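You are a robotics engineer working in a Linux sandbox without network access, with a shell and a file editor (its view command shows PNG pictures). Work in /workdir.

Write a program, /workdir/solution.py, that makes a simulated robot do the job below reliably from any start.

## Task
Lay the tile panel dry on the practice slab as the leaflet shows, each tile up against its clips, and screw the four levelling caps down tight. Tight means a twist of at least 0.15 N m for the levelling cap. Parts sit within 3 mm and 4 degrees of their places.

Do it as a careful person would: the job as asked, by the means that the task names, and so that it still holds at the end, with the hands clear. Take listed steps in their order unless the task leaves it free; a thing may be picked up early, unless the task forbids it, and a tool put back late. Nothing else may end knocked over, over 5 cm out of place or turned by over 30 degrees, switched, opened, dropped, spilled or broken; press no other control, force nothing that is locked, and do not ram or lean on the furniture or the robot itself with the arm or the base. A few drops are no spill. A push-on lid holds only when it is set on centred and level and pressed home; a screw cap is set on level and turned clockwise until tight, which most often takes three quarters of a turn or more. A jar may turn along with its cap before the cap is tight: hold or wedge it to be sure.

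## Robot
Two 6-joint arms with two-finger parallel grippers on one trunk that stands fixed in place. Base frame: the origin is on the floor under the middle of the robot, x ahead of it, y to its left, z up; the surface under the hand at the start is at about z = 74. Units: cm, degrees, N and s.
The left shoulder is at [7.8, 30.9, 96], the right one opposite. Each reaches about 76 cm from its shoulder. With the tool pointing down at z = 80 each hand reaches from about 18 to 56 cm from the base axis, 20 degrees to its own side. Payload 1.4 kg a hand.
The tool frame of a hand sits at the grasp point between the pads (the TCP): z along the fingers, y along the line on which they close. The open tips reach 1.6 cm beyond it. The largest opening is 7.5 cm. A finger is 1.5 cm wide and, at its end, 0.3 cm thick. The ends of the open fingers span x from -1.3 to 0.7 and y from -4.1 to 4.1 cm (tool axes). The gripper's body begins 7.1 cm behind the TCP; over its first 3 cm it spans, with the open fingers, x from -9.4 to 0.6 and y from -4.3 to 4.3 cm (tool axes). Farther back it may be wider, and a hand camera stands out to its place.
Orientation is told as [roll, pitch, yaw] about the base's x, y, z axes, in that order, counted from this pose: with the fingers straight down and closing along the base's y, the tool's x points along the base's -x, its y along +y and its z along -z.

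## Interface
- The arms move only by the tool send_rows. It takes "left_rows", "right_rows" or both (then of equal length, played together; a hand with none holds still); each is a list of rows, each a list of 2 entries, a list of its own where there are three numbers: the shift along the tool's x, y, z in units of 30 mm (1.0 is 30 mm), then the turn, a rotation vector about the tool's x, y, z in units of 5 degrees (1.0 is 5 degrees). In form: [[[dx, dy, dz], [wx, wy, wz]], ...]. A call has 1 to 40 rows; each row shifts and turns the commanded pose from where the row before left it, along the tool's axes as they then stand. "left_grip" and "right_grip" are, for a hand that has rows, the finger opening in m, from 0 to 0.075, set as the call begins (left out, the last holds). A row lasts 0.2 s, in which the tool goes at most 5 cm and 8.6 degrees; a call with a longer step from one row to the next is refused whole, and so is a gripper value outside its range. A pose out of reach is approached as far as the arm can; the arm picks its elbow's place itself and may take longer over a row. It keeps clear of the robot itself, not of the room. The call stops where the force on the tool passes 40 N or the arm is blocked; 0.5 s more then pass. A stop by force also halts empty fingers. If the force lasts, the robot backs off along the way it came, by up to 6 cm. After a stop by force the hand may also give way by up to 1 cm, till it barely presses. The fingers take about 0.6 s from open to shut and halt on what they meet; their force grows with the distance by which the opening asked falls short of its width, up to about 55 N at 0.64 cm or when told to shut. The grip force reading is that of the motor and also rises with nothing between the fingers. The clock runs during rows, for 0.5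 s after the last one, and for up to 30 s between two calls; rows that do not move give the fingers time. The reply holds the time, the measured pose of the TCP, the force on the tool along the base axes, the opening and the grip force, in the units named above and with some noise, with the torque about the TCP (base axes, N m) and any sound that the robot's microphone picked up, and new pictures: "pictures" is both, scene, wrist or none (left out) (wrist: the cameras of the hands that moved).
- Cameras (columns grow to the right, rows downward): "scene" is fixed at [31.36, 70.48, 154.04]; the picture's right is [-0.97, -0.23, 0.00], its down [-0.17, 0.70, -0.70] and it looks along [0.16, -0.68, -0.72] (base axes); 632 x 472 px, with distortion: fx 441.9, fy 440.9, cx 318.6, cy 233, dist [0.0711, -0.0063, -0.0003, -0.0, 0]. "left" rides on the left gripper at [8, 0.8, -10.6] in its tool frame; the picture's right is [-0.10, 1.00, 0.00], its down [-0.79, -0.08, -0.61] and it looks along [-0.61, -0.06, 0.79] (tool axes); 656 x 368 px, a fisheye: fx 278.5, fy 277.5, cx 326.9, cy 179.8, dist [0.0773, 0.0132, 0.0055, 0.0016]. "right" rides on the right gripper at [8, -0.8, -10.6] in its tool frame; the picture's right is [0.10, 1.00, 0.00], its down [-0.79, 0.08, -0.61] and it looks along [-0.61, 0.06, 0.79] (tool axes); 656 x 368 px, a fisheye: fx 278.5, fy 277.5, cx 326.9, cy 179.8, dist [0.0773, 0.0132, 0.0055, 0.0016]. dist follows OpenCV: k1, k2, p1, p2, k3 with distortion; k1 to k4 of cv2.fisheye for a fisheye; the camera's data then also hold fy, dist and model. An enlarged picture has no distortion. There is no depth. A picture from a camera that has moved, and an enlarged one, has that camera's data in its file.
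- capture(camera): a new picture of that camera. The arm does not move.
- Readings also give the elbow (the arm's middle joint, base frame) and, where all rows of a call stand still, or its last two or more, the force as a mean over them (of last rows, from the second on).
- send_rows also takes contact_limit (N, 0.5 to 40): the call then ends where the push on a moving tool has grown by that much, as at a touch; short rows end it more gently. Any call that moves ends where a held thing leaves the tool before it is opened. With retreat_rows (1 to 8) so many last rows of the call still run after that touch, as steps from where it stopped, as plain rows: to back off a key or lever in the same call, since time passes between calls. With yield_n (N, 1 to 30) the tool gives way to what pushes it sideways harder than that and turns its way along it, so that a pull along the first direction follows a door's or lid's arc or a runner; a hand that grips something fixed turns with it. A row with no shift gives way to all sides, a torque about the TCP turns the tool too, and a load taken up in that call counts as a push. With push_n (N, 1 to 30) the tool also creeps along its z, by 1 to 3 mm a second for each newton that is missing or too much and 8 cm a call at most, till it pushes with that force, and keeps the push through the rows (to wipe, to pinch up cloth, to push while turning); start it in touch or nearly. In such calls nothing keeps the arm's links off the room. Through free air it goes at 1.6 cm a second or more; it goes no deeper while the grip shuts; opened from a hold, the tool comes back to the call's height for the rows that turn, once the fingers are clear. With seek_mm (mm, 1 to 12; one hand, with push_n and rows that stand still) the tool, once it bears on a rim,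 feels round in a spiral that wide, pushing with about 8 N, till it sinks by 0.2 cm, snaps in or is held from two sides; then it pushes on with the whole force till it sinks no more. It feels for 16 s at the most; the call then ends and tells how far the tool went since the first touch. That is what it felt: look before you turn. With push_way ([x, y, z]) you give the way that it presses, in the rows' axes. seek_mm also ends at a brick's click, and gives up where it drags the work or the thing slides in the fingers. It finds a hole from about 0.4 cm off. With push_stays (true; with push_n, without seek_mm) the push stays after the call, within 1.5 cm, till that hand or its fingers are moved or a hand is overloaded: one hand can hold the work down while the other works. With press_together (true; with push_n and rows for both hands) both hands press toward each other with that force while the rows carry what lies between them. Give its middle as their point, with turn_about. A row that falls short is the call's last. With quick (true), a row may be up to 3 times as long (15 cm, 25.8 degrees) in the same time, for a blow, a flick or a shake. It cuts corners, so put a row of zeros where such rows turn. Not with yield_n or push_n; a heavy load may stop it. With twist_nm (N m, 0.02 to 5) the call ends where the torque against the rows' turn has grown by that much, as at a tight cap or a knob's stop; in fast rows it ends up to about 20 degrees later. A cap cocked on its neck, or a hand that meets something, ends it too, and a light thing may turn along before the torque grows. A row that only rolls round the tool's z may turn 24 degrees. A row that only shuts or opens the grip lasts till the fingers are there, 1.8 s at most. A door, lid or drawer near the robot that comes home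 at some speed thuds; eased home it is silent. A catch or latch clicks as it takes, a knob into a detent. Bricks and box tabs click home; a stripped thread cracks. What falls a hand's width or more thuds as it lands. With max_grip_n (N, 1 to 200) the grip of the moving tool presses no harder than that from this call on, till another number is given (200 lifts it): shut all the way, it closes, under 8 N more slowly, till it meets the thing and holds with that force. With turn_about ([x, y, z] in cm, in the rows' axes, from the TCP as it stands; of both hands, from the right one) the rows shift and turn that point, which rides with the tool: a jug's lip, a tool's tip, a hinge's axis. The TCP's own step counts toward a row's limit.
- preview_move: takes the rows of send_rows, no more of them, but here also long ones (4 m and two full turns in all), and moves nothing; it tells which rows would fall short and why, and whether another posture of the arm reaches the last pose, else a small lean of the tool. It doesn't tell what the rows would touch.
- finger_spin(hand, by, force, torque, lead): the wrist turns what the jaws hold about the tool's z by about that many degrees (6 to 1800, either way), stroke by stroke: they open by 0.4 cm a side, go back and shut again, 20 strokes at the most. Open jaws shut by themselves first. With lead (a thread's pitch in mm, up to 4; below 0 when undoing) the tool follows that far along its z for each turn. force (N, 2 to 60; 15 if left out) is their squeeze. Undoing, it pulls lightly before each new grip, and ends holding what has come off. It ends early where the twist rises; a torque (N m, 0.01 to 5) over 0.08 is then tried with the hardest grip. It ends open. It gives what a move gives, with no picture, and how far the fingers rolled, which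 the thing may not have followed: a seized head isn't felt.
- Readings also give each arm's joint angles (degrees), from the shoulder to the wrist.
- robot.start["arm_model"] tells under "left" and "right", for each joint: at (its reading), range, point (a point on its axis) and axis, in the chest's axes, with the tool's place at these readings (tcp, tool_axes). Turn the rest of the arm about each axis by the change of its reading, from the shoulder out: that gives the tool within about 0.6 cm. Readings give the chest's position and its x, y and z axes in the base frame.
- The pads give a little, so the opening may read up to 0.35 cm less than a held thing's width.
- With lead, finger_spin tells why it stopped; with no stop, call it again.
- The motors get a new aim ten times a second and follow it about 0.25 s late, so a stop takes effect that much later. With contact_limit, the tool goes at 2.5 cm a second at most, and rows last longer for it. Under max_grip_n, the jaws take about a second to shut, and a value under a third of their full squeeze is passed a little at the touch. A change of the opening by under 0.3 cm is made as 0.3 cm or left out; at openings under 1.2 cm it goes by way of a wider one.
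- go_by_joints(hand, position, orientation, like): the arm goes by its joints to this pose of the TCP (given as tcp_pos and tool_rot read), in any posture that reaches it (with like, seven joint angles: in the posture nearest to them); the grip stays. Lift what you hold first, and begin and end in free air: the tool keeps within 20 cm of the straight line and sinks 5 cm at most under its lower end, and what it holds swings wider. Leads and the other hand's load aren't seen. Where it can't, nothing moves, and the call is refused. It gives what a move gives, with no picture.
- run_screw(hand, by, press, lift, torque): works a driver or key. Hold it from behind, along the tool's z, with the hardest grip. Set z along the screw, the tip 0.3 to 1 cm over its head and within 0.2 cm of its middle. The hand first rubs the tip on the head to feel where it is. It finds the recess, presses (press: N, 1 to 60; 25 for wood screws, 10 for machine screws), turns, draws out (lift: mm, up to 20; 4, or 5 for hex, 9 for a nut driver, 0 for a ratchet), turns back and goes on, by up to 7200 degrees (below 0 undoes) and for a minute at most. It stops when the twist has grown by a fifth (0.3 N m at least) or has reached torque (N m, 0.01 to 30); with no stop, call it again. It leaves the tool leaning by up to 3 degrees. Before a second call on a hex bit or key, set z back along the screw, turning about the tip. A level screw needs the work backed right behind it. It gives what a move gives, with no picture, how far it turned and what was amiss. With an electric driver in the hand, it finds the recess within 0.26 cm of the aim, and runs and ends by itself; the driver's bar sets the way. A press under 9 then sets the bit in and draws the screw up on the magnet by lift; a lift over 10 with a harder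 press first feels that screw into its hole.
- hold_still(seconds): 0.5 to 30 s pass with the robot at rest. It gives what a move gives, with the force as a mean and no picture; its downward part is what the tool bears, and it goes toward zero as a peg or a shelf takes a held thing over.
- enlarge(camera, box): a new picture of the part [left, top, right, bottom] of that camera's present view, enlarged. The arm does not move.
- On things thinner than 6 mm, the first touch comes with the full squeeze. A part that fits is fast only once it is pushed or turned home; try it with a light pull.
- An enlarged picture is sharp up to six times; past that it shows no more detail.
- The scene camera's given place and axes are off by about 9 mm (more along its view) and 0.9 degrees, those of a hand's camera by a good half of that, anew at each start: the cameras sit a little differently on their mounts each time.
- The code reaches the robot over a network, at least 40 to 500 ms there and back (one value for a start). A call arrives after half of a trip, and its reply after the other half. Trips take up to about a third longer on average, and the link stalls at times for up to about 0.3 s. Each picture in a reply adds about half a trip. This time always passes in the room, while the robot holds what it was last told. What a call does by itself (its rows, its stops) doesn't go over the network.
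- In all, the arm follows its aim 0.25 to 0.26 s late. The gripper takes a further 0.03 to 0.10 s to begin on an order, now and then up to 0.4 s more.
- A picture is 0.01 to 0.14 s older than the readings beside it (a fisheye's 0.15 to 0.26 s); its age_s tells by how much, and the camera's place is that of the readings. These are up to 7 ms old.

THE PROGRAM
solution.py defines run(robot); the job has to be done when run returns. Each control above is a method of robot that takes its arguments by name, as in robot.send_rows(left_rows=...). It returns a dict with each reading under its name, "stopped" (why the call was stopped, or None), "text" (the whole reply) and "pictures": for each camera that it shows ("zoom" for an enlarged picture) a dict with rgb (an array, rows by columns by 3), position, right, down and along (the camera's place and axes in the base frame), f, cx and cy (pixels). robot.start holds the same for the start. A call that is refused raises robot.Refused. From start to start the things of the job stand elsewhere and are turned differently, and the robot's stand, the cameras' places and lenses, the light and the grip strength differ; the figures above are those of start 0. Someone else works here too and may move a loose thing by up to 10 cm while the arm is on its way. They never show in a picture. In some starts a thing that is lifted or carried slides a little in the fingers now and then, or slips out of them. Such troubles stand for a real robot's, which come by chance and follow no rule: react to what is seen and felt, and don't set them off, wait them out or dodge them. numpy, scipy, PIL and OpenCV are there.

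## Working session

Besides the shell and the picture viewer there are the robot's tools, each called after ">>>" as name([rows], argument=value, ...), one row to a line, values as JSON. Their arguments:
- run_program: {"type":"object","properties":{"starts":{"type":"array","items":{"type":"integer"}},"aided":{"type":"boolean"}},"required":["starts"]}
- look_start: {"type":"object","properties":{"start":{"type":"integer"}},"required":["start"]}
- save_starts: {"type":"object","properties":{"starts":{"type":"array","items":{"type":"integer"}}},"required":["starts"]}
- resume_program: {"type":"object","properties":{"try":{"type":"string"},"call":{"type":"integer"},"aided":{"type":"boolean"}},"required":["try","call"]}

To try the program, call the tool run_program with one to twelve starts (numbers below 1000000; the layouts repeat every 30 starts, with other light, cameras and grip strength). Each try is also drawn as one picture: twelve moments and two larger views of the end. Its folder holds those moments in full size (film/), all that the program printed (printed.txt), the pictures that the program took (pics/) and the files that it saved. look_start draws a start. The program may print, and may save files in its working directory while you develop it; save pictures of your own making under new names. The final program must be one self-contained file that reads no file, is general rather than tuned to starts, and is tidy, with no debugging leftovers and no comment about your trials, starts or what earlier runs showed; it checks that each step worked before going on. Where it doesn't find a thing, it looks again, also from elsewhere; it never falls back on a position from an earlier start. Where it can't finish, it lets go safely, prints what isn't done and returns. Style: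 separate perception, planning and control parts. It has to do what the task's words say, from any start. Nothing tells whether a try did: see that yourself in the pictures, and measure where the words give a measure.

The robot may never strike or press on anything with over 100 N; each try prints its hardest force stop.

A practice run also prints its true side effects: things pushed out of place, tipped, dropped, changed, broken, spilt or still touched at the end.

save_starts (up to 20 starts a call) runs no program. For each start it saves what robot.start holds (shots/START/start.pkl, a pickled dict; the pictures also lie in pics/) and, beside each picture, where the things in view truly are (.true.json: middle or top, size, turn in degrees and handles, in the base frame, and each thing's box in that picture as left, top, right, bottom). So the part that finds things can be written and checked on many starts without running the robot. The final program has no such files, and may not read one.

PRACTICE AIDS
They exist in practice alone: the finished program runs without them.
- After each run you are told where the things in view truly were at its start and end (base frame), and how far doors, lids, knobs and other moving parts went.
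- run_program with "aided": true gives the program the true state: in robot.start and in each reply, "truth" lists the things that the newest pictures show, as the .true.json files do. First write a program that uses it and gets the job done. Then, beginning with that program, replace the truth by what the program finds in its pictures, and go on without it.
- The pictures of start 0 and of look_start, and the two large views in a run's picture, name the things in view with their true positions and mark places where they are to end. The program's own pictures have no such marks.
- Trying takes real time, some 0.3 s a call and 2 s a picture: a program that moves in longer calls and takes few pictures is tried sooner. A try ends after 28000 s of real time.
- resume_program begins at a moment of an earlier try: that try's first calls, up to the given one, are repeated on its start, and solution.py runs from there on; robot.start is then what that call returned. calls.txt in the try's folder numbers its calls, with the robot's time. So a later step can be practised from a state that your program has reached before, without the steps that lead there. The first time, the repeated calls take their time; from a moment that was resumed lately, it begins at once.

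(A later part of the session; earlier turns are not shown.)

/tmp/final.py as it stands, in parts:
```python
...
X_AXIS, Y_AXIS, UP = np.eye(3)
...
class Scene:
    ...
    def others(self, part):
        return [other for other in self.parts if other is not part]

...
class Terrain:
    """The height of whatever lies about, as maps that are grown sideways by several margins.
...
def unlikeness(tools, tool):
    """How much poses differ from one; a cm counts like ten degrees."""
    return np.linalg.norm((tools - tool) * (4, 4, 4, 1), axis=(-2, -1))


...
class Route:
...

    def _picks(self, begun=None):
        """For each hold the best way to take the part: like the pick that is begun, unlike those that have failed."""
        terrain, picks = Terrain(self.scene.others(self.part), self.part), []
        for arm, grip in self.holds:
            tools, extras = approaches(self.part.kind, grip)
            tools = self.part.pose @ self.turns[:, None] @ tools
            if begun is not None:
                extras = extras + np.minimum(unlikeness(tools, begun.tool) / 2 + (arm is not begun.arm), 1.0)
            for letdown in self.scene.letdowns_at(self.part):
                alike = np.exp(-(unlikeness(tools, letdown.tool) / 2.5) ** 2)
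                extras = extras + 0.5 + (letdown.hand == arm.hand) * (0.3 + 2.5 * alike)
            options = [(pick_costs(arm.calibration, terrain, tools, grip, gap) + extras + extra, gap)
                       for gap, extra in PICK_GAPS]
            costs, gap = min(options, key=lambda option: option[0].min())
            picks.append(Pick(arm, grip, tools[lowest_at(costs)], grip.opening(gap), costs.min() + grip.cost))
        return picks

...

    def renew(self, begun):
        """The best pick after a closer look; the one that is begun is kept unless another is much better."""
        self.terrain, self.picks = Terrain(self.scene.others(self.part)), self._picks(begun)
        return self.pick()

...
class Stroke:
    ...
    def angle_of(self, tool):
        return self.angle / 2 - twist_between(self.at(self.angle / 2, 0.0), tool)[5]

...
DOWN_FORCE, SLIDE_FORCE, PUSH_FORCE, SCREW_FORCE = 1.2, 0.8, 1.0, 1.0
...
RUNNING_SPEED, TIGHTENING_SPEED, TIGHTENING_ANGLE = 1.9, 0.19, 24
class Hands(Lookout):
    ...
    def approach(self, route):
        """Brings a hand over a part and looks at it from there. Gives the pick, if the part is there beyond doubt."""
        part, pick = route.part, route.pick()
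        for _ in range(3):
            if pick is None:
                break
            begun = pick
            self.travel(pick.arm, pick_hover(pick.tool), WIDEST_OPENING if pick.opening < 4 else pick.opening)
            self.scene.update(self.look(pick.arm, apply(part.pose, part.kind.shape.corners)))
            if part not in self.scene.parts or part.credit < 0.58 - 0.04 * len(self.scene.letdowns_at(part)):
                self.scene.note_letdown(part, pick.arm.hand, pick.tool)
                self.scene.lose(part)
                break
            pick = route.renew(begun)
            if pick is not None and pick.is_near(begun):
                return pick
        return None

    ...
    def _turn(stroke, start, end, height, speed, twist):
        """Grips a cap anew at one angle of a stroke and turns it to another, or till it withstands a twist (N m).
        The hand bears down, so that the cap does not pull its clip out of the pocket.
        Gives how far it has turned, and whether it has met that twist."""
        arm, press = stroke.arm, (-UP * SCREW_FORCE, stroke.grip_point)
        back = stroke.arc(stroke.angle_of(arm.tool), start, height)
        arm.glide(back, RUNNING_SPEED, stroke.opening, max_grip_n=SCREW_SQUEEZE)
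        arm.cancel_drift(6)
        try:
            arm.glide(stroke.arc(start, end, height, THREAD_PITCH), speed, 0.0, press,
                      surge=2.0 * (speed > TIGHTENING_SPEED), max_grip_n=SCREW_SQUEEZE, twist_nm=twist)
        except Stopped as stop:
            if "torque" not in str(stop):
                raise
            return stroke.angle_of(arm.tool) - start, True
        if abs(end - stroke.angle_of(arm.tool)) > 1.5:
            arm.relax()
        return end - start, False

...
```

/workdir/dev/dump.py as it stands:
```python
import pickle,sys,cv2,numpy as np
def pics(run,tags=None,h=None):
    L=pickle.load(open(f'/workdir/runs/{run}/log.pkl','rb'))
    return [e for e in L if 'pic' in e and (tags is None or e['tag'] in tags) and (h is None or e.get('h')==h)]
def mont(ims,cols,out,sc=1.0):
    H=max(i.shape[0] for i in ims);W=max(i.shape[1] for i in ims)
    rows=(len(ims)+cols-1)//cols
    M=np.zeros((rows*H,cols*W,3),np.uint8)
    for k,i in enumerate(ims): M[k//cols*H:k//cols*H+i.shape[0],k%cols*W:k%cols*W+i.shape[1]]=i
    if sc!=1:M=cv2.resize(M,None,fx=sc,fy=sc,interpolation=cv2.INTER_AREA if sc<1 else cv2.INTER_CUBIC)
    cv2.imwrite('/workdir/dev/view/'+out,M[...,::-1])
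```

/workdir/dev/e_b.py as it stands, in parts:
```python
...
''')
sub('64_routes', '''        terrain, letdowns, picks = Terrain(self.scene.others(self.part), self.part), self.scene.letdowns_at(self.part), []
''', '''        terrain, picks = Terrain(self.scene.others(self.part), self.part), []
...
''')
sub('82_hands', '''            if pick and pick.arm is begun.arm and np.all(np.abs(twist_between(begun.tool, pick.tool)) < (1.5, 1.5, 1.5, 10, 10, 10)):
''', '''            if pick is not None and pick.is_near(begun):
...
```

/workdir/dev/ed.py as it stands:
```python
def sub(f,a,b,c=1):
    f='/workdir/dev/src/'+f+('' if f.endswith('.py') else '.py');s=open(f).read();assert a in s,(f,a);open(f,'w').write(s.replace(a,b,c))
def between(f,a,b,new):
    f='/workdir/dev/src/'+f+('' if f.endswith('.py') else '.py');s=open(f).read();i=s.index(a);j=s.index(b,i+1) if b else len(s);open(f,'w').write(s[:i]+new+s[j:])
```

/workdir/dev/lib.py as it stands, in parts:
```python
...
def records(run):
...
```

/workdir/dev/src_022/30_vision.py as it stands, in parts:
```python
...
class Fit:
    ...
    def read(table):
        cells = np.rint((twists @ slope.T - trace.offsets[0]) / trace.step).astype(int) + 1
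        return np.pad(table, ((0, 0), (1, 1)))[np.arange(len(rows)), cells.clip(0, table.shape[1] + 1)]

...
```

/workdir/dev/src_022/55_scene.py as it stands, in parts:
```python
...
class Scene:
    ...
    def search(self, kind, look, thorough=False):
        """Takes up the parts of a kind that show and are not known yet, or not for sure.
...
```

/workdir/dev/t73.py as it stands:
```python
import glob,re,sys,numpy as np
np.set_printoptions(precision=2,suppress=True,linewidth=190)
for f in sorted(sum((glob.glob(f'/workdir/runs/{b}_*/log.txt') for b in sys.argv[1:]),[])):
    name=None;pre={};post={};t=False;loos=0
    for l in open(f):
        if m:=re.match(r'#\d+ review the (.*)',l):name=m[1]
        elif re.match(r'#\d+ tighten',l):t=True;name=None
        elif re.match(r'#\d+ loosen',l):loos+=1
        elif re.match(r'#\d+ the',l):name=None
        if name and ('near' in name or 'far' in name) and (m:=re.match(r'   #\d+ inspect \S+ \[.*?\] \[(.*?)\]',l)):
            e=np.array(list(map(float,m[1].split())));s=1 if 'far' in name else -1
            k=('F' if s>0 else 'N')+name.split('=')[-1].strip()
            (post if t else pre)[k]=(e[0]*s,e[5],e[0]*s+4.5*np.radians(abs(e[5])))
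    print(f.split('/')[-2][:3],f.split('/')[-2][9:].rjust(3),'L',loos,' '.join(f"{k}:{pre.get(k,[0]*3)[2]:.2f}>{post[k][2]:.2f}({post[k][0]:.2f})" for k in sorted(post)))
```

```bash
cd /workdir; grep -n "tighten\|STOPPED\|NOT SEATED\|review\|loosen\|push " runs/022_start186/log.txt | tail -40 | cut -c1-170; echo; grep -n "tighten\|STOPPED\|NOT SEATED\|loosen\|push " runs/022_start209/log.txt | tail -40 | cut -c1-170; cd dev; python3 t73.py 021 022
```

```text
195:#352 STOPPED in serve: stopped in row 1 (left hand): the held thing left the tool; the commanded pose is now the measured one
238:  #420 push 0.86 ('left', '[8.7 0.  1.7] yaw-0 t46 r0', np.float64(3.4))
243:  #435 push 0.25 ('left', '[8.1 0.  1.7] yaw-0 t46 r0', np.float64(2.7))
254:#459 STOPPED in serve: stopped in row 8 (right hand): the held thing left the tool; the commanded pose is now the measured one
259:#470 review the edge trim at y = 16
262:#476 review the white tile in the middle row at y = 10
287:  #515 push 0.87 ('right', '[ 8.7 -9.4  1.8] yaw-0 t40 r0', np.float64(2.2))
291:#526 review the edge trim at y = -16
294:#532 review the white tile in the middle row at y = -10
312:  #560 push 0.85 ('left', '[8.7 9.4 1.8] yaw-0 t40 r0', np.float64(2.1))
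332:  #594 push 0.54 ('left', '[-9.6 -9.4  1.9] yaw-0 t27 r0', np.float64(0.7))
353:  #631 push 0.98 ('left', '[-10.    9.4   1.9] yaw-0 t27 r0', np.float64(0.7))
373:  #665 push 0.66 ('left', '[-9.7  0.   1.9] yaw-0 t27 r0', np.float64(0.6))
470:#836 review the green tile in the far row at y = -10
472:#839 review the green tile in the near row at y = -10
474:  #843 push 0.26 ('left', '[-9.3 -9.4  1.9] yaw-0 t27 r0', np.float64(0.7))
479:#858 review the white tile in the far row at y = 0
482:#864 review the white tile in the near row at y = 0
484:#867 review the green tile in the far row at y = 10
487:#873 review the green tile in the near row at y = 10
490:#877 tighten the cap at x = -3, y = -5: right 130 [-2.6 -5.7  4. ] yaw100 t38 r0 cost 1.6 h 1.25
507:#923 tighten the cap at x = -3, y = 5: left 140 [-3.   4.8  4. ] yaw50 t38 r0 cost 1.5 h 1.19
523:#969 tighten the cap at x = 3, y = 5: left 120 [2.2 4.8 3.9] yaw40 t52 r0 cost 1.9 h 1.23
539:#1011 tighten the cap at x = 3, y = -5: right 100 [ 2.6 -5.7  4. ] yaw80 t46 r0 cost 2.1 h 1.21
542:#1023 STOPPED in screw: out of reach
545:#1028 tighten the cap at x = 3, y = -5: right 100 [ 2.6 -5.7  4. ] yaw80 t46 r0 cost 2.1 h 1.09
561:#1069 STOPPED in screw: out of reach
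564:#1074 tighten the cap at x = 3, y = -5: right 100 [ 2.6 -5.7  4. ] yaw80 t46 r0 cost 2.1 h 0.02
569:#1090 review the edge trim at y = -16
572:#1096 review the green tile in the far row at y = -10
574:#1099 review the green tile in the near row at y = -10
576:#1102 review the white tile in the far row at y = 0
578:#1105 review the white tile in the near row at y = 0
580:#1108 review the green tile in the far row at y = 10
583:#1116 review the green tile in the near row at y = 10
585:#1119 review the edge trim at y = 16

185:  #323 push 0.74 ('right', '[ 8.7 -9.4  1.8] yaw-0 t34 r0', np.float64(1.7))
205:  #359 push 0.90 ('left', '[8.8 0.  1.8] yaw-0 t34 r0', np.float64(1.7))
226:  #394 push 0.74 ('left', '[8.7 9.4 1.9] yaw-0 t27 r0', np.float64(1.1))
246:  #428 push 0.70 ('left', '[-9.7  0.   1.9] yaw-0 t27 r0', np.float64(0.7))
266:  #462 push 0.70 ('left', '[-9.7  9.4  1.9] yaw-0 t27 r0', np.float64(0.7))
288:  #503 push 0.61 ('left', '[-9.6 -9.4  1.9] yaw-0 t27 r0', np.float64(0.7))
371:#641 tighten the cap at x = -3, y = -5: right 180 [-2.6 -5.3  4.2] yaw140 t10 r0 cost 1.1 h 1.25
383:#676 tighten the cap at x = -3, y = 5: left 180 [-2.7  5.   4.2] yaw80 t10 r0 cost 1.0 h 1.25
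398:#719 tighten the cap at x = 3, y = 5: left 150 [2.5 5.  4.2] yaw50 t17 r0 cost 1.3 h 1.25
413:#761 tighten the cap at x = 3, y = -5: right 130 [ 2.8 -5.7  4. ] yaw100 t46 r0 cost 1.7 h 1.25
437:#821 loosen the cap at x = 3, y = -5
439:  #831 push 0.50 ('right', '[ 8.5 -9.4  1.9] yaw-0 t27 r0', np.float64(1.6))
447:#848 loosen the cap at x = 3, y = 5
449:  #859 push 0.75 ('left', '[8.7 0.  1.8] yaw-0 t34 r0', np.float64(1.7))
453:  #869 push 0.21 ('left', '[8.1 0.  1.8] yaw-0 t34 r0', np.float64(1.2))
480:#915 tighten the cap at x = 3, y = 5: left 150 [2.5 5.  4.2] yaw50 t17 r0 cost 1.3 h 0.26
485:#931 tighten the cap at x = 3, y = -5: right 130 [ 2.8 -5.7  4. ] yaw100 t46 r0 cost 1.7 h 0.26
502:#969 loosen the cap at x = -3, y = -5
504:#979 loosen the cap at x = -3, y = 5
506:  #990 push 0.36 ('left', '[-9.4  0.   1.9] yaw-0 t27 r0', np.float64(0.7))
531:#1031 tighten the cap at x = -3, y = -5: right 180 [-2.6 -5.3  4.2] yaw140 t10 r0 cost 1.0 h 0.51
538:#1054 tighten the cap at x = -3, y = 5: left 180 [-2.7  5.   4.2] yaw80 t10 r0 cost 1.0 h 0.37
021 151 L 0 F-10:0.13>0.22(0.12) F0:-0.05>0.07(0.05) F10:-0.08>0.05(-0.02) N-10:0.02>0.11(0.08) N0:0.00>0.10(0.04) N10:-0.03>0.08(0.03)
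021 154 L 1 F-10:0.05>0.01(0.00) F0:0.13>0.02(0.01) F10:-0.04>0.07(0.01) N-10:0.13>0.07(0.01) N0:-0.01>0.15(0.14) N10:-0.03>0.02(-0.01)
021 155 L 1 F-10:0.04>0.07(0.05) F0:0.04>0.07(0.07) F10:0.14>0.18(0.14) N-10:-0.05>0.08(0.02) N0:0.01>0.14(0.13) N10:-0.02>0.07(-0.04)
021 157 L 0 F-10:0.11>0.11(0.01) F0:0.10>0.07(0.06) F10:0.14>0.35(0.23) N-10:0.09>0.21(0.05) N0:0.12>0.11(0.08) N10:-0.09>0.01(-0.05)
021 163 L 0 F-10:0.01>0.11(0.06) F0:0.12>0.07(0.05) F10:0.12>0.15(0.11) N-10:-0.04>0.11(0.02) N0:0.00>0.14(0.10) N10:0.00>0.13(0.11)
021 167 L 1 F-10:-0.01>0.12(0.06) F0:0.07>0.10(0.09) F10:0.15>0.16(0.14) N-10:0.04>0.09(0.00) N0:0.07>0.14(0.09) N10:-0.01>0.05(0.04)
021 168 L 2 F-10:-0.07>0.02(-0.05) F0:-0.04>0.05(0.04) F10:-0.01>0.12(0.08) N-10:0.04>0.01(-0.01) N0:0.03>0.21(0.21) N10:-0.04>0.09(0.05)
021 169 L 1 F-10:0.02>0.10(0.07) F0:-0.02>0.06(0.06) F10:0.13>0.05(0.02) N-10:0.13>0.06(0.00) N0:0.02>0.22(0.15) N10:-0.02>0.01(-0.01)
021 170 L 1 F-10:0.05>0.06(0.04) F0:0.12>0.09(0.09) F10:-0.06>0.08(0.00) N-10:0.03>0.07(0.01) N0:0.01>0.13(0.11) N10:0.12>0.03(0.02)
021 172 L 0 F-10:0.07>0.12(0.04) F0:0.09>0.12(0.10) F10:0.06>0.09(0.04) N-10:0.02>0.34(0.16) N0:-0.02>0.26(0.20) N10:-0.03>0.08(0.04)
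021 175 L 0 F-10:0.09>0.06(0.05) F0:-0.05>0.09(0.07) F10:-0.06>0.11(-0.01) N-10:0.05>0.23(0.14) N0:0.13>0.14(0.12) N10:-0.02>0.03(-0.04)
021 178 L 0 F-10:0.07>0.13(0.10) F0:0.08>0.03(0.02) F10:0.06>0.12(0.10) N-10:0.04>0.13(0.09) N0:0.01>0.08(0.08) N10:0.00>0.01(0.01)
022 182 L 0 F-10:0.08>0.00(0.00) F0:0.13>0.18(0.15) F10:-0.01>0.11(0.10) N-10:0.03>0.19(0.09) N0:0.02>0.18(0.14) N10:-0.10>0.09(0.06)
022 183 L 0 F-10:0.07>0.09(0.06) F0:0.08>0.05(0.01) F10:0.04>0.07(0.01) N-10:0.05>0.19(0.08) N0:-0.04>0.10(0.08) N10:0.15>0.14(0.03)
022 186 L 0 F-10:0.07>0.06(0.05) F0:0.10>0.17(0.15) F10:0.08>0.17(0.14) N-10:-0.01>0.09(-0.02) N0:-0.01>0.14(0.11) N10:-0.04>-0.01(-0.07)
022 189 L 0 F-10:0.07>0.08(0.03) F0:0.10>0.09(0.09) F10:0.12>0.18(0.14) N-10:0.04>0.07(0.06) N0:0.05>0.13(0.07) N10:0.04>0.01(-0.01)
022 190 L 0 F-10:0.07>0.03(0.02) F0:0.07>0.06(0.04) F10:0.16>0.21(0.14) N-10:-0.02>0.20(0.11) N0:0.06>0.15(0.14) N10:-0.01>-0.08(-0.11)
022 192 L 0 F-10:0.06>0.05(0.01) F0:0.14>0.15(0.09) F10:0.08>0.07(0.06) N-10:-0.02>0.06(0.05) N0:0.00>0.08(0.06) N10:-0.05>0.10(-0.00)
022 194 L 1 F-10:0.06>0.10(0.02) F0:-0.02>0.08(0.06) F10:-0.05>0.09(-0.01) N-10:0.01>0.06(0.00) N0:0.04>0.09(0.07) N10:0.11>0.15(0.12)
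022 196 L 0 F-10:0.07>0.02(0.02) F0:0.08>0.11(0.06) F10:0.12>0.16(0.11) N-10:0.13>0.21(0.08) N0:0.11>0.14(0.12) N10:-0.02>0.00(-0.06)
022 201 L 0 F-10:0.08>0.03(0.02) F0:-0.02>0.05(0.03) F10:-0.02>0.25(0.10) N-10:-0.01>0.11(0.06) N0:0.01>0.09(0.08) N10:-0.03>0.13(0.11)
022 204 L 0 F-10:0.03>-0.02(-0.03) F0:0.06>0.10(0.07) F10:0.07>0.10(0.03) N-10:0.03>0.35(0.25) N0:-0.00>0.09(0.04) N10:-0.03>0.06(0.03)
022 207 L 0 F-10:0.10>0.06(0.03) F0:0.00>0.16(0.14) F10:0.14>0.13(0.12) N-10:0.01>0.08(0.04) N0:-0.01>0.11(0.10) N10:-0.02>0.04(0.02)
022 209 L 4 F-10:0.07>0.09(0.03) F0:0.12>0.08(0.05) F10:0.07>0.13(0.01) N-10:-0.02>0.03(-0.13) N0:0.02>0.12(0.07) N10:0.02>-0.03(-0.08)
```

```bash
cd /workdir/dev; cat tx.py; python3 tx.py 022_start186 1021 1024 2>&1 | cut -c1-700; python3 tx.py 022_start186 1068 1070 | cut -c1-700; sed -n 539,566p ../runs/022_start186/log.txt | cut -c1-160
```

```text
exec(open('/workdir/dev/lib.py').read())
run,a,b=sys.argv[1],int(sys.argv[2]),int(sys.argv[3])
for e in records(run):
    if e[0]=='refused':
        if a<=n<=b:print('REFUSED',e[1] if 'position' in e[1] else '',e[2][:200])
    elif e[0]!='note':
        n=e[2]['_n']
        if a<=n<=b:
            k=dict(e[1]);h=k.pop('hand',None) or k.pop('camera',None) or ('left' if 'left_rows' in k else 'right');rows=k.pop(h+'_rows',[]);k.pop('like',0);k.pop('position',0);k.pop('orientation',0);r=e[2]
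            print(n,e[0][:4],h,len(rows),{x:round(y,3) if isinstance(y,float) else y for x,y in k.items()},'t',r.get('time'),'q',np.delete(r.get(h+'_joint angles',[0]*7),2),'F',r.get(h+'_contact_force'),'M',r.get(h+'_moment'),'w',r.get(h+'_grip_width'),(r['text'].split('\n')[0][:260] if r['stopped'] or 'reach' in r['text'] else ''))
1021 send right 36 {'max_grip_n': 55, 'twist_nm': 0.21, 'right_grip': 0.0} t 2023.9 q [ 32.2  47.8  84.3  -0.2 100.    9.3] F [-6.7, -4.7, 3.0] M [0.03, -0.1, 0.17] w 2.55 
1022 send right 8 {'max_grip_n': 55, 'right_grip': 0.037} t 2025.3 q [ 32.1  47.7  84.3  -0.3 100.    9.3] F [1.0, 1.2, -0.2] M [-0.01, 0.0, -0.01] w 3.64 time: 2025.3
1023 go_b right 0 {} t 2026.1 q [ 32.1  47.7  84.3  -0.3 100.    9.3] F [2.0, 1.3, -0.1] M [-0.03, 0.05, 0.0] w 3.64 
1024 send right 1 {} t 2026.9 q [ 32.1  47.7  84.3  -0.3 100.    9.3] F [2.1, 0.9, -0.2] M [-0.02, 0.07, 0.0] w 3.64 
1068 send right 8 {'max_grip_n': 55, 'right_grip': 0.037} t 2209.0 q [32.1 48.8 84.6 -1.6 99.6  9.2] F [1.2, 1.7, 0.3] M [0.0, 0.0, 0.02] w 3.67 time: 2209.0
1069 go_b right 0 {} t 2209.7 q [32.1 48.8 84.6 -1.6 99.6  9.1] F [2.3, 1.1, 0.1] M [-0.03, 0.06, -0.03] w 3.67 
1070 send right 1 {} t 2210.5 q [32.  48.8 84.6 -1.6 99.6  9.1] F [2.6, 1.3, -1.3] M [0.0, 0.04, -0.01] w 3.67 
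#1011 tighten the cap at x = 3, y = -5: right 100 [ 2.6 -5.7  4. ] yaw80 t46 r0 cost 2.1 h 1.21
   #1019 h 1.21 twist 0.08 met after 75.6 stopped in row 15 (right hand): the torque grew by the amoun
   #1021 h 1.15 twist 0.21 Mz 0.17 w 2.55 [-0.13 -0.03 -0.09 -0.25  0.17  0.36]
#1023 STOPPED in screw: out of reach
   #1028 inspect None [0.96] [-0.06 -0.02  1.09  0.05 -0.04  0.01] sd [0.05 0.02 0.03 0.23 0.25 1.51] True True
-- #1028 t 2031 real 2646 cpu 232
#1028 tighten the cap at x = 3, y = -5: right 100 [ 2.6 -5.7  4. ] yaw80 t46 r0 cost 2.1 h 1.09
   #1034 h 1.09 twist 0.08 Mz 0.10 w 2.55 [-0.17  0.11 -0.31 -0.04  0.67  0.78]
   #1036 h 1.00 twist 0.08 Mz 0.11 w 2.58 [-0.07  0.06 -0.21 -0.1   0.25  0.85]
   #1038 h 0.92 twist 0.08 Mz 0.11 w 2.58 [-0.11  0.07 -0.16  0.09  0.43  0.99]
   #1041 h 0.84 twist 0.08 Mz 0.10 w 2.55 [-0.08  0.08 -0.25  0.12  0.62  0.92]
   #1043 h 0.75 twist 0.08 Mz 0.13 w 2.55 [-0.01  0.14 -0.07  0.14  0.38  0.61]
   #1045 h 0.67 twist 0.08 Mz 0.15 w 2.58 [-0.12 -0.01 -0.17 -0.25  0.6   1.2 ]
   #1048 h 0.59 twist 0.08 Mz 0.12 w 2.55 [-0.09  0.06 -0.2   0.12  0.25  0.33]
   #1050 h 0.50 twist 0.08 Mz 0.12 w 2.52 [-0.09  0.07 -0.12  0.03  0.38  0.96]
   #1052 h 0.42 twist 0.08 Mz 0.12 w 2.58 [-0.01  0.08 -0.11 -0.12  0.23  0.86]
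   #1055 h 0.34 twist 0.08 Mz 0.15 w 2.58 [-0.12  0.07 -0.17  0.1   0.43  0.73]
   #1057 h 0.25 twist 0.08 Mz 0.11 w 2.55 [-0.06  0.06 -0.05  0.06  0.32  0.58]
   #1059 h 0.17 twist 0.08 Mz 0.12 w 2.55 [-0.12  0.07 -0.27  0.04  0.52  0.82]
   #1062 h 0.09 twist 0.08 Mz 0.14 w 2.58 [-0.09  0.1  -0.06  0.21  0.39  0.43]
   #1065 h 0.00 twist 0.08 met after 3.3 stopped in row 5 (right hand): the torque grew by the amount
   #1067 h 0.00 twist 0.21 Mz 0.20 w 2.58 [-0.11  0.05 -0.01 -0.08  0.21  0.57]
#1069 STOPPED in screw: out of reach
   #1074 inspect None [0.87] [-0.05  0.03  0.02  0.01 -0.07 -0.02] sd [0.06 0.02 0.03 0.24 0.26 1.51] True True
-- #1074 t 2214 real 2917 cpu 233
#1074 tighten the cap at x = 3, y = -5: right 100 [ 2.6 -5.7  4. ] yaw80 t46 r0 cost 2.1 h 0.02
   #1081 h 0.02 twist 0.08 met after 5.2 stopped in row 6 (right hand): the torque grew by the amount
   #1084 h 0.01 twist 0.21 met after 3.4 stopped in row 11 (right hand): the torque grew by the amoun
```

```bash
cd /workdir/dev; cat > t75.py <<'EOF'
exec(open('/workdir/dev/lib.py').read())
run,a,b=sys.argv[1],int(sys.argv[2]),int(sys.argv[3])
f=open(f'/workdir/runs/{run}/rec.pkl','rb')
def desc(T):
    y=T[:3,1];return f'{T[:3,3].round(1)} yaw{math.degrees(math.atan2(-y[0],y[1])):.0f} t{math.degrees(math.asin(-T[2,0])):.0f} r{math.degrees(math.asin(y[2])):.0f}'
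while True:
    try:name,kw,r=pickle.load(f)
    except EOFError:break
    if name=='note' and a<=r<=b and kw['tag']=='look':print(r,kw['hand'],desc(kw['tool']),kw['ok'])
EOF
python3 t75.py 022_start186 740 800
```

```text
744 left [17.2 21.7  5.7] yaw-10 t51 r0 False
747 left [16.7 20.2  5.5] yaw-9 t47 r15 True
750 left [17.1 21.6  5.5] yaw-9 t50 r0 False
753 left [16.7 20.1  5.5] yaw-9 t47 r15 True
756 left [16.7 21.6  4.8] yaw-9 t48 r-0 True
759 left [16.8 20.1  5.5] yaw-9 t47 r15 True
762 left [16.6 21.4  4.9] yaw-9 t48 r-0 True
765 left [16.9 20.2  5.9] yaw-9 t47 r15 False
768 left [16.9 21.5  5.1] yaw-8 t49 r-0 False
771 left [16.8 20.2  5.5] yaw-9 t47 r15 True
775 left [16.8 21.4  5. ] yaw-9 t48 r-0 True
778 left [16.9 20.3  5.7] yaw-9 t47 r15 False
781 left [16.9 21.7  5. ] yaw-8 t49 r0 False
784 left [16.8 20.3  5.5] yaw-9 t47 r15 True
787 left [17.  21.6  5.3] yaw-9 t49 r0 False
790 left [16.7 20.2  5.4] yaw-9 t47 r15 True
793 left [16.6 21.5  4.6] yaw-8 t48 r-0 True
796 left [16.7 20.1  5.3] yaw-9 t46 r15 True
```

```bash
cd /workdir/dev; cat > t76.py <<'EOF'
exec(open('/workdir/dev/lib.py').read())
import re,collections
for run in sorted(sum((glob.glob(f'/workdir/runs/{b}*') for b in sys.argv[1:]),[])):
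    run=run.split('/')[-1]
    for e in records(run):
        if e[0]=='send_rows' and 'out of reach' in e[2]['text']:
            h='left' if 'left_rows' in e[1] else 'right'
            print(run,e[2]['_n'],h,len(e[1][h+'_rows']),[k for k in e[1] if 'rows' not in k],np.delete(e[2][h+'_joint angles'],2),[l[:260] for l in e[2]['text'].split('\n') if 'reach' in l])
EOF
python3 t76.py 019 020 021 022
```

```text
019_start105 799 left 8 ['max_grip_n', 'left_grip'] [19.  42.7 96.4 -6.6 76.8 -9.5] ["left hand out of reach, approached as far as the arm can: row 1 (row 1: the arm can't take that pose from this posture; short by 0.0 cm and 3.0 degrees)"]
020_start126 1071 right 8 ['max_grip_n', 'right_grip'] [32.  49.  84.2 -1.3 99.3  8.5] ["right hand out of reach, approached as far as the arm can: row 1 (row 1: the arm can't take that pose from this posture; short by 0.0 cm and 3.0 degrees)"]
020_start131 470 left 9 ['left_grip'] [ 33.8 -14.6 160.3  18.3  98.3 -60.3] ["left hand out of reach, approached as far as the arm can: row 8 (row 8: the arm would meet the robot's body; short by 0.8 cm and 1.0 degrees)"]
020_start131 475 left 28 ['left_grip'] [ 31.8 -24.1 158.8  28.7  99.  -32.7] ["left hand out of reach, approached as far as the arm can: row 7 (row 7: the arm would meet the robot's body; short by 0.5 cm and 7.0 degrees)"]
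020_start131 480 left 10 ['left_grip'] [ 23.1 -28.1 158.2  34.   86.8 -49.9] ["left hand out of reach, approached as far as the arm can: row 5 (row 5: the arm would meet the robot's body; short by 1.1 cm and 7.0 degrees)"]
020_start131 485 left 7 ['left_grip'] [ 21.8 -27.2 165.9  18.2  77.9 -68.6] ["left hand out of reach, approached as far as the arm can: row 6 (row 6: the arm would meet the robot's body; short by 0.4 cm and 2.0 degrees)"]
020_start131 490 left 28 ['left_grip'] [ 21.6 -34.9 162.5  29.2  80.4 -54.5] ["left hand out of reach, approached as far as the arm can: row 5 (row 5: the arm would meet the robot's body; short by 0.5 cm and 6.0 degrees)"]
020_start134 555 left 1 ['left_grip'] [ 45.4  69.6  31.1  49.2  70.4 -29.2] ["left hand out of reach, approached as far as the arm can: row 1 (row 1: the arm can't take that pose from this posture; short by 0.0 cm and 4.0 degrees)"]
020_start141 338 right 13 ['right_grip'] [ 39.5  -0.2 153.3 -11.1 115.4  29.4] ["right hand out of reach, approached as far as the arm can: row 12 (row 12: the arm would meet the robot's body; short by 0.5 cm and 1.0 degrees)"]
021_start151 741 left 8 ['max_grip_n', 'left_grip'] [ 35.9  44.8  84.8  20.3  82.9 -10.9] ["left hand out of reach, approached as far as the arm can: row 1 (row 1: the arm can't take that pose from this posture; short by 0.0 cm and 3.0 degrees)"]
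021_start154 423 left 1 ['left_grip'] [ 43.   60.6  47.7  51.3  68.  -40.7] ["left hand out of reach, approached as far as the arm can: row 1 (row 1: the arm can't take that pose from this posture; short by 0.0 cm and 3.0 degrees)"]
022_start186 1022 right 8 ['max_grip_n', 'right_grip'] [ 32.1  47.7  84.3  -0.3 100.    9.3] ["right hand out of reach, approached as far as the arm can: row 1 (row 1: the arm can't take that pose from this posture; short by 0.0 cm and 3.0 degrees)"]
022_start186 1068 right 8 ['max_grip_n', 'right_grip'] [32.1 48.8 84.6 -1.6 99.6  9.2] ["right hand out of reach, approached as far as the arm can: row 1 (row 1: the arm can't take that pose from this posture; short by 0.0 cm and 3.0 degrees)"]
```

```bash
cd /workdir/dev; cat > e_c.py <<'EOF'
from ed import *
sub('64_routes', 'def _picks(self, begun=None):', 'def _picks(self, begun=None, loyalty=0.0):')
sub('64_routes', '''extras = extras + np.minimum(unlikeness(tools, begun.tool) / 2 + (arm is not begun.arm), 1.0)''',
    '''extras = extras + loyalty * np.minimum(unlikeness(tools, begun.tool) / 2 + (arm is not begun.arm), 1.0)''')
between('64_routes', '    def renew(self, begun):', '        return self.pick()', '''    def renew(self, begun, loyalty):
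        """The best pick after a closer look; the one that is begun is kept unless another is better by the loyalty."""
        self.terrain, self.picks = Terrain(self.scene.others(self.part)), self._picks(begun, loyalty)
''')
sub('82_hands', '''        """Brings a hand over a part and looks at it from there. Gives the pick, if the part is there beyond doubt."""
        part, pick = route.part, route.pick()
        for _ in range(3):
''', '''        """Brings a hand over a part and looks at it from there. Gives the pick, if the part is there beyond doubt.
        Each look may favour another pick, so the hand is ever less ready to change."""
        part, pick = route.part, route.pick()
        for loyalty in (1.0, 3.0, 9.0):
''')
sub('82_hands', 'pick = route.renew(begun)', 'pick = route.renew(begun, loyalty)')
sub('82_hands', '''        arm, press = stroke.arm, (-UP * SCREW_FORCE, stroke.grip_point)
''', '''        arm, press, running = stroke.arm, (-UP * SCREW_FORCE, stroke.grip_point), speed > TIGHTENING_SPEED
''')
sub('82_hands', 'surge=2.0 * (speed > TIGHTENING_SPEED), ', 'surge=2.0 * running, ')
sub('82_hands', '        if abs(end - stroke.angle_of(arm.tool)) > 1.5:\n', '        if not running or abs(end - stroke.angle_of(arm.tool)) > 1.5:\n')
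EOF
PYTHONPATH=. python3 e_c.py && cat src/*.py | grep -v '# DEV$' > /tmp/final.py && python3 lint.py /tmp/final.py; awk 'length > 120 && !/# DEV$/ {print FILENAME":"FNR": "$0}' src/*.py; diff -r src_022 src; grep -c "no pick after the approach True" ../runs/0{19,20,21,22}_*/log.txt | grep -v ":0"; sed -n 425,456p ../runs/022_start209/log.txt | cut -c1-190;  sed -n 494,512p ../runs/022_start209/log.txt | cut -c1-190
```

```text
look 2819 print("Not done: " + "; ".join(faults) + "." if faults else "The panel is laid and its caps are tigh
Counter({100: 144, 110: 89, 120: 8})
diff -r src_022/64_routes.py src/64_routes.py
120c120
<     def _picks(self, begun=None):
---
>     def _picks(self, begun=None, loyalty=0.0):
127c127
<                 extras = extras + np.minimum(unlikeness(tools, begun.tool) / 2 + (arm is not begun.arm), 1.0)
---
>                 extras = extras + loyalty * np.minimum(unlikeness(tools, begun.tool) / 2 + (arm is not begun.arm), 1.0)
184,186c184,186
<     def renew(self, begun):
<         """The best pick after a closer look; the one that is begun is kept unless another is much better."""
<         self.terrain, self.picks = Terrain(self.scene.others(self.part)), self._picks(begun)
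---
>     def renew(self, begun, loyalty):
>         """The best pick after a closer look; the one that is begun is kept unless another is better by the loyalty."""
>         self.terrain, self.picks = Terrain(self.scene.others(self.part)), self._picks(begun, loyalty)
diff -r src_022/82_hands.py src/82_hands.py
21c21,22
<         """Brings a hand over a part and looks at it from there. Gives the pick, if the part is there beyond doubt."""
---
>         """Brings a hand over a part and looks at it from there. Gives the pick, if the part is there beyond doubt.
>         Each look may favour another pick, so the hand is ever less ready to change."""
23c24
<         for _ in range(3):
---
>         for loyalty in (1.0, 3.0, 9.0):
34c35
<             pick = route.renew(begun)
---
>             pick = route.renew(begun, loyalty)
231c232
<         arm, press = stroke.arm, (-UP * SCREW_FORCE, stroke.grip_point)
---
>         arm, press, running = stroke.arm, (-UP * SCREW_FORCE, stroke.grip_point), speed > TIGHTENING_SPEED
237c238
<                       surge=2.0 * (speed > TIGHTENING_SPEED), max_grip_n=SCREW_SQUEEZE, twist_nm=twist)
---
>                       surge=2.0 * running, max_grip_n=SCREW_SQUEEZE, twist_nm=twist)
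244c245
<         if abs(end - stroke.angle_of(arm.tool)) > 1.5:
---
>         if not running or abs(end - stroke.angle_of(arm.tool)) > 1.5:
../runs/021_start157/log.txt:1
../runs/021_start167/log.txt:1
../runs/022_start186/log.txt:6
   #795 h 0.11 twist 0.21 Mz 0.16 w 2.54 [-0.02 -0.07 -0.19 -0.25  0.25  0.53]
   #797 h 0.11 twist 0.21 Mz 0.19 w 2.54 [-0.1  -0.08 -0.18 -0.36  0.23  0.56]
   #800 h 0.11 twist 0.10 met after 2.3 stopped in row 5 (right hand): the torque grew by the amount
   #802 h 0.11 twist 0.21 Mz 0.49 w 2.57 [ 0.    0.02 -0.07 -0.56 -0.22  1.99]
   #806 h 0.11 twist 0.21 met after 0.9 stopped in row 8 (right hand): the torque grew by the amount
   #812 inspect None [0.91] [-0.07 -0.02  0.26 -0.04  0.   -0.02] sd [0.04 0.04 0.03 0.24 0.24 1.51] True True
-- #812 t 1909 real 2496 cpu 111
#812 review the edge trim at y = -16
   #815 inspect -80 [0.88] [ 0.08  0.01 -0.02  0.03 -0.01 -0.04] sd [0.02 0.01 0.04 0.28 0.22 0.09] True True
   #818 inspect 0 [0.88 0.86] [ 0.12 -0.08  0.01  0.1   0.04 -0.01] sd [0.02 0.01 0.04 0.33 0.24 0.05] True True
#818 review the green tile in the far row at y = -10
   #821 inspect -80 [0.85] [ 0.46 -0.06  0.01 -0.03  0.    0.51] sd [0.02 0.03 0.05 0.27 0.28 0.16] False True
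#821 loosen the cap at x = 3, y = -5
   #827 h 0.26 twist 0.84 Mz -0.12 w 2.57 [ 0.05 -0.11 -0.38 -0.47  0.55 -1.27]
  #831 push 0.50 ('right', '[ 8.5 -9.4  1.9] yaw-0 t27 r0', np.float64(1.6))
   at 1 [ 0.07 -0.    0.12  0.09 -0.08 -0.21]
   pushed 1.0 [ 0.07 -0.01  0.21 -0.06 -0.25 -0.08]
   #842 inspect None [0.87] [-0.02 -0.08  0.06 -0.02 -0.04  0.04] sd [0.03 0.01 0.04 0.24 0.23 0.24] True True
#842 review the green tile in the near row at y = -10
   #845 inspect -80 [0.95] [-0.05  0.07  0.14  0.05 -0.02  2.68] sd [0.01 0.02 0.05 0.26 0.28 0.14] True True
#845 review the white tile in the far row at y = 0
   #848 inspect -80 [0.84] [ 0.42  0.1   0.06 -0.18  0.    4.22] sd [0.03 0.05 0.05 0.27 0.27 0.36] False True
#848 loosen the cap at x = 3, y = 5
   #855 h 0.26 twist 0.84 Mz -0.10 w 2.51 [-0.05  0.09 -0.09  0.09  0.19 -0.81]
  #859 push 0.75 ('left', '[8.7 0.  1.8] yaw-0 t34 r0', np.float64(1.7))
   at 0 [ 0.03  0.05  0.14  0.05  0.14 -0.02]
   pushed 1.0 [ 0.11 -0.14  0.3  -0.09 -0.18  0.3 ]
   #869 inspect None [0.99] [0.09 0.14 0.02 0.01 0.02 1.55] sd [0.03 0.02 0.04 0.26 0.25 0.39] True True
  #869 push 0.21 ('left', '[8.1 0.  1.8] yaw-0 t34 r0', np.float64(1.2))
   at 1 [ 0.02  0.09 -0.14  0.09  0.23  0.03]
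   pushed 1.0 [ 0.08 -0.09  0.03 -0.18 -0.27  0.33]
   #880 inspect None [0.97] [-0.01  0.12  0.01  0.04 -0.01  0.63] sd [0.03 0.02 0.03 0.26 0.24 0.41] True True
#957 review the green tile in the far row at y = -10
   #960 inspect -80 [0.93] [ 0.01  0.02  0.01  0.12  0.01 -1.04] sd [0.01 0.03 0.04 0.2  0.27 0.17] True True
#960 review the green tile in the near row at y = -10
   #963 inspect -80 [0.96] [ 0.05 -0.    0.1  -0.87 -0.91  2.16] sd [0.02 0.02 0.08 0.67 1.44 0.14] True True
#963 review the white tile in the far row at y = 0
   #966 inspect -80 [0.92] [ 0.02 -0.05  0.05  0.55 -0.3   0.81] sd [0.07 0.12 0.12 0.59 0.97 0.5 ] True True
#966 review the white tile in the near row at y = 0
   #969 inspect -80 [0.99] [-0.3  -0.01  0.04  0.22  0.03  0.76] sd [0.01 0.02 0.04 0.21 0.27 0.12] False True
#969 loosen the cap at x = -3, y = -5
   #975 h 0.51 twist 0.84 Mz -0.10 w 2.54 [ 0.11 -0.11 -0.02 -0.38 -0.17 -0.89]
#979 loosen the cap at x = -3, y = 5
   #986 h 0.37 twist 0.84 Mz -0.10 w 2.54 [-0.01 -0.01  0.02 -0.22  0.38 -0.83]
  #990 push 0.36 ('left', '[-9.4  0.   1.9] yaw-0 t27 r0', np.float64(0.7))
   at 0 [-0.05 -0.1   0.13 -0.05  0.13 -0.2 ]
   pushed 1.0 [ 0.24 -0.14  0.29 -0.38 -0.5   0.06]
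   #1000 inspect None [0.94] [-0.09 -0.03  0.01  0.03 -0.16 -0.56] sd [0.04 0.01 0.03 0.23 0.19 0.31] True True
#1000 review the green tile in the far row at y = 10
   #1003 inspect -80 [0.92] [ 0.02  0.01  0.01 -0.   -0.01  1.55] sd [0.01 0.02 0.05 0.23 0.28 0.18] True True
#1003 review the green tile in the near row at y = 10
```

```bash
cd /workdir/dev; cat > t77.py <<'EOF'
import glob,re,sys,numpy as np
for f in sorted(sum((glob.glob(f'/workdir/runs/{b}_*/log.txt') for b in sys.argv[1:]),[])):
    t=False;out=[]
    for l in open(f):
        if re.match(r'#\d+ tighten',l):t=True;h=None
        elif t and (m:=re.match(r'   #\d+ h (\S+)',l)):h=float(m[1])
        elif t and (m:=re.match(r'   #\d+ inspect \S+ \[(.*?)\] \[(.*?)\]',l)):
            out.append(f"{float(m[2].split()[2]):.2f}({h})");t=False
    print(f.split('/')[-2],' '.join(out))
EOF
python3 t77.py 020 021 022; sed -n 371,412p ../runs/022_start209/log.txt | cut -c1-170
```

```text
020_start120 0.04(0.05) 0.05(0.08) 0.01(0.06) 0.02(0.01)
020_start122 0.14(0.05) 0.04(0.04) 0.03(0.05) 0.03(0.03)
020_start126 0.05(0.06) 0.05(0.0) 0.05(0.02) 0.03(0.05) 0.07(0.03)
020_start128 0.20(0.05) 0.17(0.07) 0.09(0.05) 0.18(-0.01) 0.20(0.06)
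020_start130 0.18(0.04) 0.05(0.05) 0.01(0.04) 0.04(-0.04)
020_start131 0.15(0.07) 0.12(0.07) 0.17(0.07) 0.08(0.04)
020_start132 0.08(0.06) 0.16(0.0) 0.10(0.1) 0.05(0.0)
020_start134 0.16(0.07) 0.15(0.06) 0.21(0.03) 0.25(0.06)
020_start135 0.03(0.06) 0.18(0.07) 0.02(0.02) 0.05(0.03)
020_start141 0.16(0.06) 0.14(0.07) 0.22(0.07) 0.08(0.05)
020_start143 0.06(0.05) 0.12(0.09) 0.01(0.04) 0.02(0.03)
020_start146 0.16(0.1) 0.04(0.05) -0.02(0.02) 0.06(-0.03)
021_start151 0.04(0.08) 0.12(0.07) 0.04(0.09) 0.06(0.04) 0.06(0.04)
021_start154 0.15(-0.05) 0.13(0.06) 0.03(0.09) 0.08(0.04) 0.17(0.01)
021_start155 0.14(0.04) 0.17(0.06) 0.01(0.05) 0.10(0.05) 0.18(-0.0)
021_start157 0.14(0.04) 0.01(0.08) 0.02(0.1) 0.01(0.02)
021_start163 0.06(0.02) 0.18(0.07) 0.26(0.07) 0.02(0.05)
021_start167 0.18(0.0) 0.15(0.09) 0.08(0.06) 0.16(0.01) 0.19(0.04)
021_start168 0.20(0.07) 0.17(0.07) 0.07(0.03) 0.02(0.02) 0.12(0.08) 0.17(0.02)
021_start169 0.16(0.06) 0.11(0.09) 0.02(0.06) 0.10(0.06) 0.21(0.01)
021_start170 0.17(0.06) 0.14(0.07) 0.05(0.06) 0.18(0.11) 0.25(0.03)
021_start172 0.16(0.05) 0.20(0.01) 0.08(0.01) 0.15(0.09)
021_start175 0.18(0.07) 0.13(0.07) 0.01(0.08) 0.07(0.07)
021_start178 0.14(0.07) 0.15(0.07) 0.06(0.07) 0.05(0.05)
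022_start182 0.11(0.06) 0.05(0.02) 0.06(0.02) 0.02(0.02)
022_start183 0.14(0.05) 0.15(0.06) 0.09(0.09) 0.03(0.04)
022_start186 0.06(0.06) 0.06(0.01) 0.06(0.04) 1.09(1.15) 0.02(0.0) 0.02(0.01)
022_start189 0.12(0.07) 0.17(0.07) 0.08(0.01) 0.19(0.07)
022_start190 0.17(0.08) 0.12(0.06) -0.01(0.01) 0.06(-0.04)
022_start192 0.08(0.06) 0.14(-0.01) 0.03(0.02) 0.04(-0.0)
022_start194 0.17(0.05) 0.16(0.06) 0.20(0.04) 0.26(0.06) 0.23(0.03)
022_start196 0.11(0.07) 0.14(0.07) 0.13(0.06) 0.19(0.11)
022_start201 0.18(0.06) 0.18(0.07) 0.19(0.06) 0.04(0.05)
022_start204 0.09(-0.04) 0.15(0.07) 0.32(0.07) 0.08(0.12)
022_start207 0.11(0.07) 0.17(0.07) 0.19(0.07) 0.21(0.11)
022_start209 0.50(0.07) 0.37(0.1) 0.26(-0.0) 0.26(0.11) 0.11(0.16) 0.03(0.16) 0.22(0.35) 0.19(0.24)
#641 tighten the cap at x = -3, y = -5: right 180 [-2.6 -5.3  4.2] yaw140 t10 r0 cost 1.1 h 1.25
   #648 h 1.25 twist 0.08 Mz 0.09 w 2.54 [ 0.04 -0.08  0.08  0.06 -0.29  0.9 ]
   #651 h 1.10 twist 0.08 Mz 0.07 w 2.57 [ 0.05 -0.08 -0.21  0.09 -0.11  0.76]
   #653 h 0.95 twist 0.08 Mz 0.09 w 2.57 [ 0.05 -0.07 -0.16  0.14 -0.14  0.67]
   #655 h 0.80 twist 0.08 Mz 0.07 w 2.57 [ 0.03 -0.09 -0.18  0.09 -0.16  0.92]
   #658 h 0.65 twist 0.08 Mz 0.07 w 2.57 [ 0.07 -0.06 -0.01  0.17 -0.29  0.53]
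   #660 h 0.50 twist 0.08 Mz 0.08 w 2.57 [ 0.02 -0.09 -0.38  0.02 -0.19  0.32]
   #662 h 0.35 twist 0.08 Mz 0.06 w 2.57 [ 0.03 -0.05 -0.22  0.25 -0.15  0.77]
   #667 h 0.20 twist 0.08 met after 159.2 stopped in row 8 (right hand): the torque grew by the amount
   #670 h 0.07 twist 0.21 met after 3.3 stopped in row 11 (right hand): the torque grew by the amoun
   #676 inspect None [0.96] [-0.34 -0.17  0.5  -1.48  0.67  0.02] sd [0.02 0.04 0.09 0.6  0.39 2.46] True True
-- #676 t 1300 real 1647 cpu 106
#676 tighten the cap at x = -3, y = 5: left 180 [-2.7  5.   4.2] yaw80 t10 r0 cost 1.0 h 1.25
   #683 h 1.25 twist 0.08 Mz 0.12 w 2.57 [-0.02  0.15  0.22  0.11  0.04  1.05]
   #686 h 1.10 twist 0.08 Mz 0.11 w 2.57 [ 0.03  0.03  0.05 -0.11 -0.2   0.88]
   #688 h 0.95 twist 0.08 Mz 0.12 w 2.57 [-0.06  0.21  0.19  0.12  0.14  0.59]
   #690 h 0.80 twist 0.08 Mz 0.09 w 2.54 [-0.02  0.19  0.06  0.07  0.11  1.03]
   #693 h 0.65 twist 0.08 Mz 0.10 w 2.54 [-0.08  0.26  0.13  0.27  0.09  0.78]
   #695 h 0.50 twist 0.08 Mz 0.10 w 2.54 [-0.1   0.18  0.21 -0.01  0.11  0.67]
   #697 h 0.35 twist 0.08 Mz 0.09 w 2.54 [-0.09  0.13  0.1  -0.07  0.1   1.  ]
   #701 h 0.20 twist 0.08 met after 95.5 stopped in row 30 (left hand): the torque grew by the amount
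   #703 h 0.12 twist 0.21 Mz 0.14 w 2.57 [-0.07  0.07  0.01 -0.14  0.27  0.59]
   #705 h 0.12 twist 0.21 Mz 0.28 w 2.57 [-0.22  0.09 -0.35  0.    0.81  1.64]
   #710 h 0.12 twist 0.10 met after 26.0 stopped in row 12 (left hand): the torque grew by the amount
   #713 h 0.10 twist 0.21 met after 0.2 stopped in row 7 (left hand): the torque grew by the amount 
   #719 inspect None [0.97] [-0.09  0.06  0.37 -0.16  0.02  0.11] sd [0.05 0.01 0.07 0.22 0.25 1.49] True True
-- #719 t 1498 real 1905 cpu 107
#719 tighten the cap at x = 3, y = 5: left 150 [2.5 5.  4.2] yaw50 t17 r0 cost 1.3 h 1.25
   #725 h 1.25 twist 0.08 Mz 0.08 w 2.57 [-0.04  0.03 -0.31  0.03  0.16  0.41]
   #727 h 1.12 twist 0.08 Mz 0.14 w 2.57 [ 0.09  0.06  0.05  0.09 -0.16  0.67]
   #729 h 1.00 twist 0.08 Mz 0.10 w 2.57 [-0.01  0.08 -0.03  0.04 -0.2   0.94]
   #732 h 0.88 twist 0.08 Mz 0.07 w 2.54 [-0.    0.01  0.02  0.07 -0.08  0.98]
   #734 h 0.75 twist 0.08 Mz 0.12 w 2.54 [0.06 0.02 0.04 0.06 0.01 0.74]
   #736 h 0.62 twist 0.08 Mz 0.12 w 2.54 [-0.04  0.06 -0.2   0.03  0.    0.79]
   #739 h 0.50 twist 0.08 Mz 0.10 w 2.54 [-0.04 -0.03  0.01  0.13  0.04  0.69]
   #741 h 0.38 twist 0.08 Mz 0.12 w 2.54 [-0.06  0.   -0.13  0.25  0.06  0.79]
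   #744 h 0.25 twist 0.08 Mz 0.13 w 2.54 [ 0.04  0.03  0.01 -0.2   0.2   0.81]
   #748 h 0.12 twist 0.08 Mz 0.76 w 2.54 [ 0.03  0.03  0.07 -0.43  0.96  3.71]
   #752 h 0.00 twist 0.08 met after 0.4 stopped in row 5 (left hand): the torque grew by the amount 
   #755 h -0.00 twist 0.21 met after 0.3 stopped in row 7 (left hand): the torque grew by the amount 
   #761 inspect None [0.96] [-0.07  0.06  0.26 -0.11  0.05  0.16] sd [0.05 0.02 0.07 0.22 0.25 1.48] True True
-- #761 t 1680 real 2133 cpu 109
```

```bash
cd /workdir/dev; cat > t78.py <<'EOF'
exec(open('/workdir/dev/lib.py').read())
import re,collections
M=[];snd=collections.Counter()
for run in sorted(sum((glob.glob(f'/workdir/runs/{b}*') for b in sys.argv[1:]),[])):
    run=run.split('/')[-1]
    for e in records(run):
        if e[0]=='send_rows':
            h='left' if 'left_rows' in e[1] else 'right'
            for l in e[2]['text'].split('\n'):
                if re.search('sound|crack|thud|click|heard',l):snd[re.sub(r'[\d.]+','#',l)[:90]]+=1
            if 'twist_nm' in e[1]:M.append((abs(e[2][h+'_moment'][2]),run,e[2]['_n'],e[1]['twist_nm'],bool(e[2]['stopped']),len(e[1][h+'_rows'])))
M.sort(reverse=True)
for m in M[:25]:print(m)
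print(snd)
EOF
python3 t78.py 017 018 019 020 021 022
```

```text
(0.98, '019_start113', 750, 0.21, False, 36)
(0.93, '019_start93', 725, 0.08, False, 40)
(0.91, '021_start175', 768, 0.10400000000000001, False, 40)
(0.9, '020_start141', 741, 0.10400000000000001, False, 40)
(0.89, '018_start82', 807, 0.08, False, 36)
(0.88, '021_start154', 781, 0.21, False, 36)
(0.88, '019_start113', 753, 0.21, False, 36)
(0.88, '019_start106', 824, 0.21, False, 36)
(0.87, '021_start175', 769, 0.10400000000000001, False, 1)
(0.78, '017_start48', 809, 0.21, False, 36)
(0.76, '022_start209', 748, 0.08, False, 4)
(0.76, '022_start182', 773, 0.21, False, 36)
(0.74, '018_start67', 751, 0.21, False, 36)
(0.73, '020_start141', 849, 0.08, False, 36)
(0.73, '018_start61', 757, 0.21, False, 36)
(0.7, '019_start93', 726, 0.08, False, 4)
(0.7, '019_start113', 746, 0.08, False, 40)
(0.7, '019_start106', 821, 0.21, False, 36)
(0.69, '019_start92', 918, 0.08, False, 36)
(0.69, '018_start81', 771, 0.21, False, 36)
(0.68, '022_start204', 656, 0.21, False, 36)
(0.65, '020_start126', 1014, 0.08, False, 36)
(0.65, '018_start81', 878, 0.08, False, 36)
(0.63, '022_start209', 747, 0.08, False, 40)
(0.61, '021_start163', 736, 0.21, False, 36)
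Counter()
```

```bash
cd /workdir/dev; grep -n "def tighten(self" -A 14 src/90_job.py | cut -c1-170
```

```text
199:    def tighten(self, cap):
200-        """Screws a cap tight and checks that it is down on the tiles; one that has jammed higher up is freed."""
201-        if (stroke := self.stroke_for(cap)) is None:
202-            return
203-        print(f"#{REC.n} tighten {cap.name}: {stroke.arm.hand} {stroke.angle} {desc(stroke.tool)} cost {stroke.cost:.1f} h {stroke.height_of(cap.part):.2f}")  # DEV
204-        tight = self.attempt(self.hands.screw, stroke, cap.part)
205-        self.confirm(cap, cap.part, True)
206-        if tight and cap.part is not None:
207-            cap.tight = True
208-            if stroke.height_of(cap.part) > HIGHEST_TIGHT_CAP:
209-                self.loosen(cap)
210-
211-    def tighten_all(self):
212-        for cap in self.caps * 3:
213-            if cap.part is not None and not cap.tight:
```

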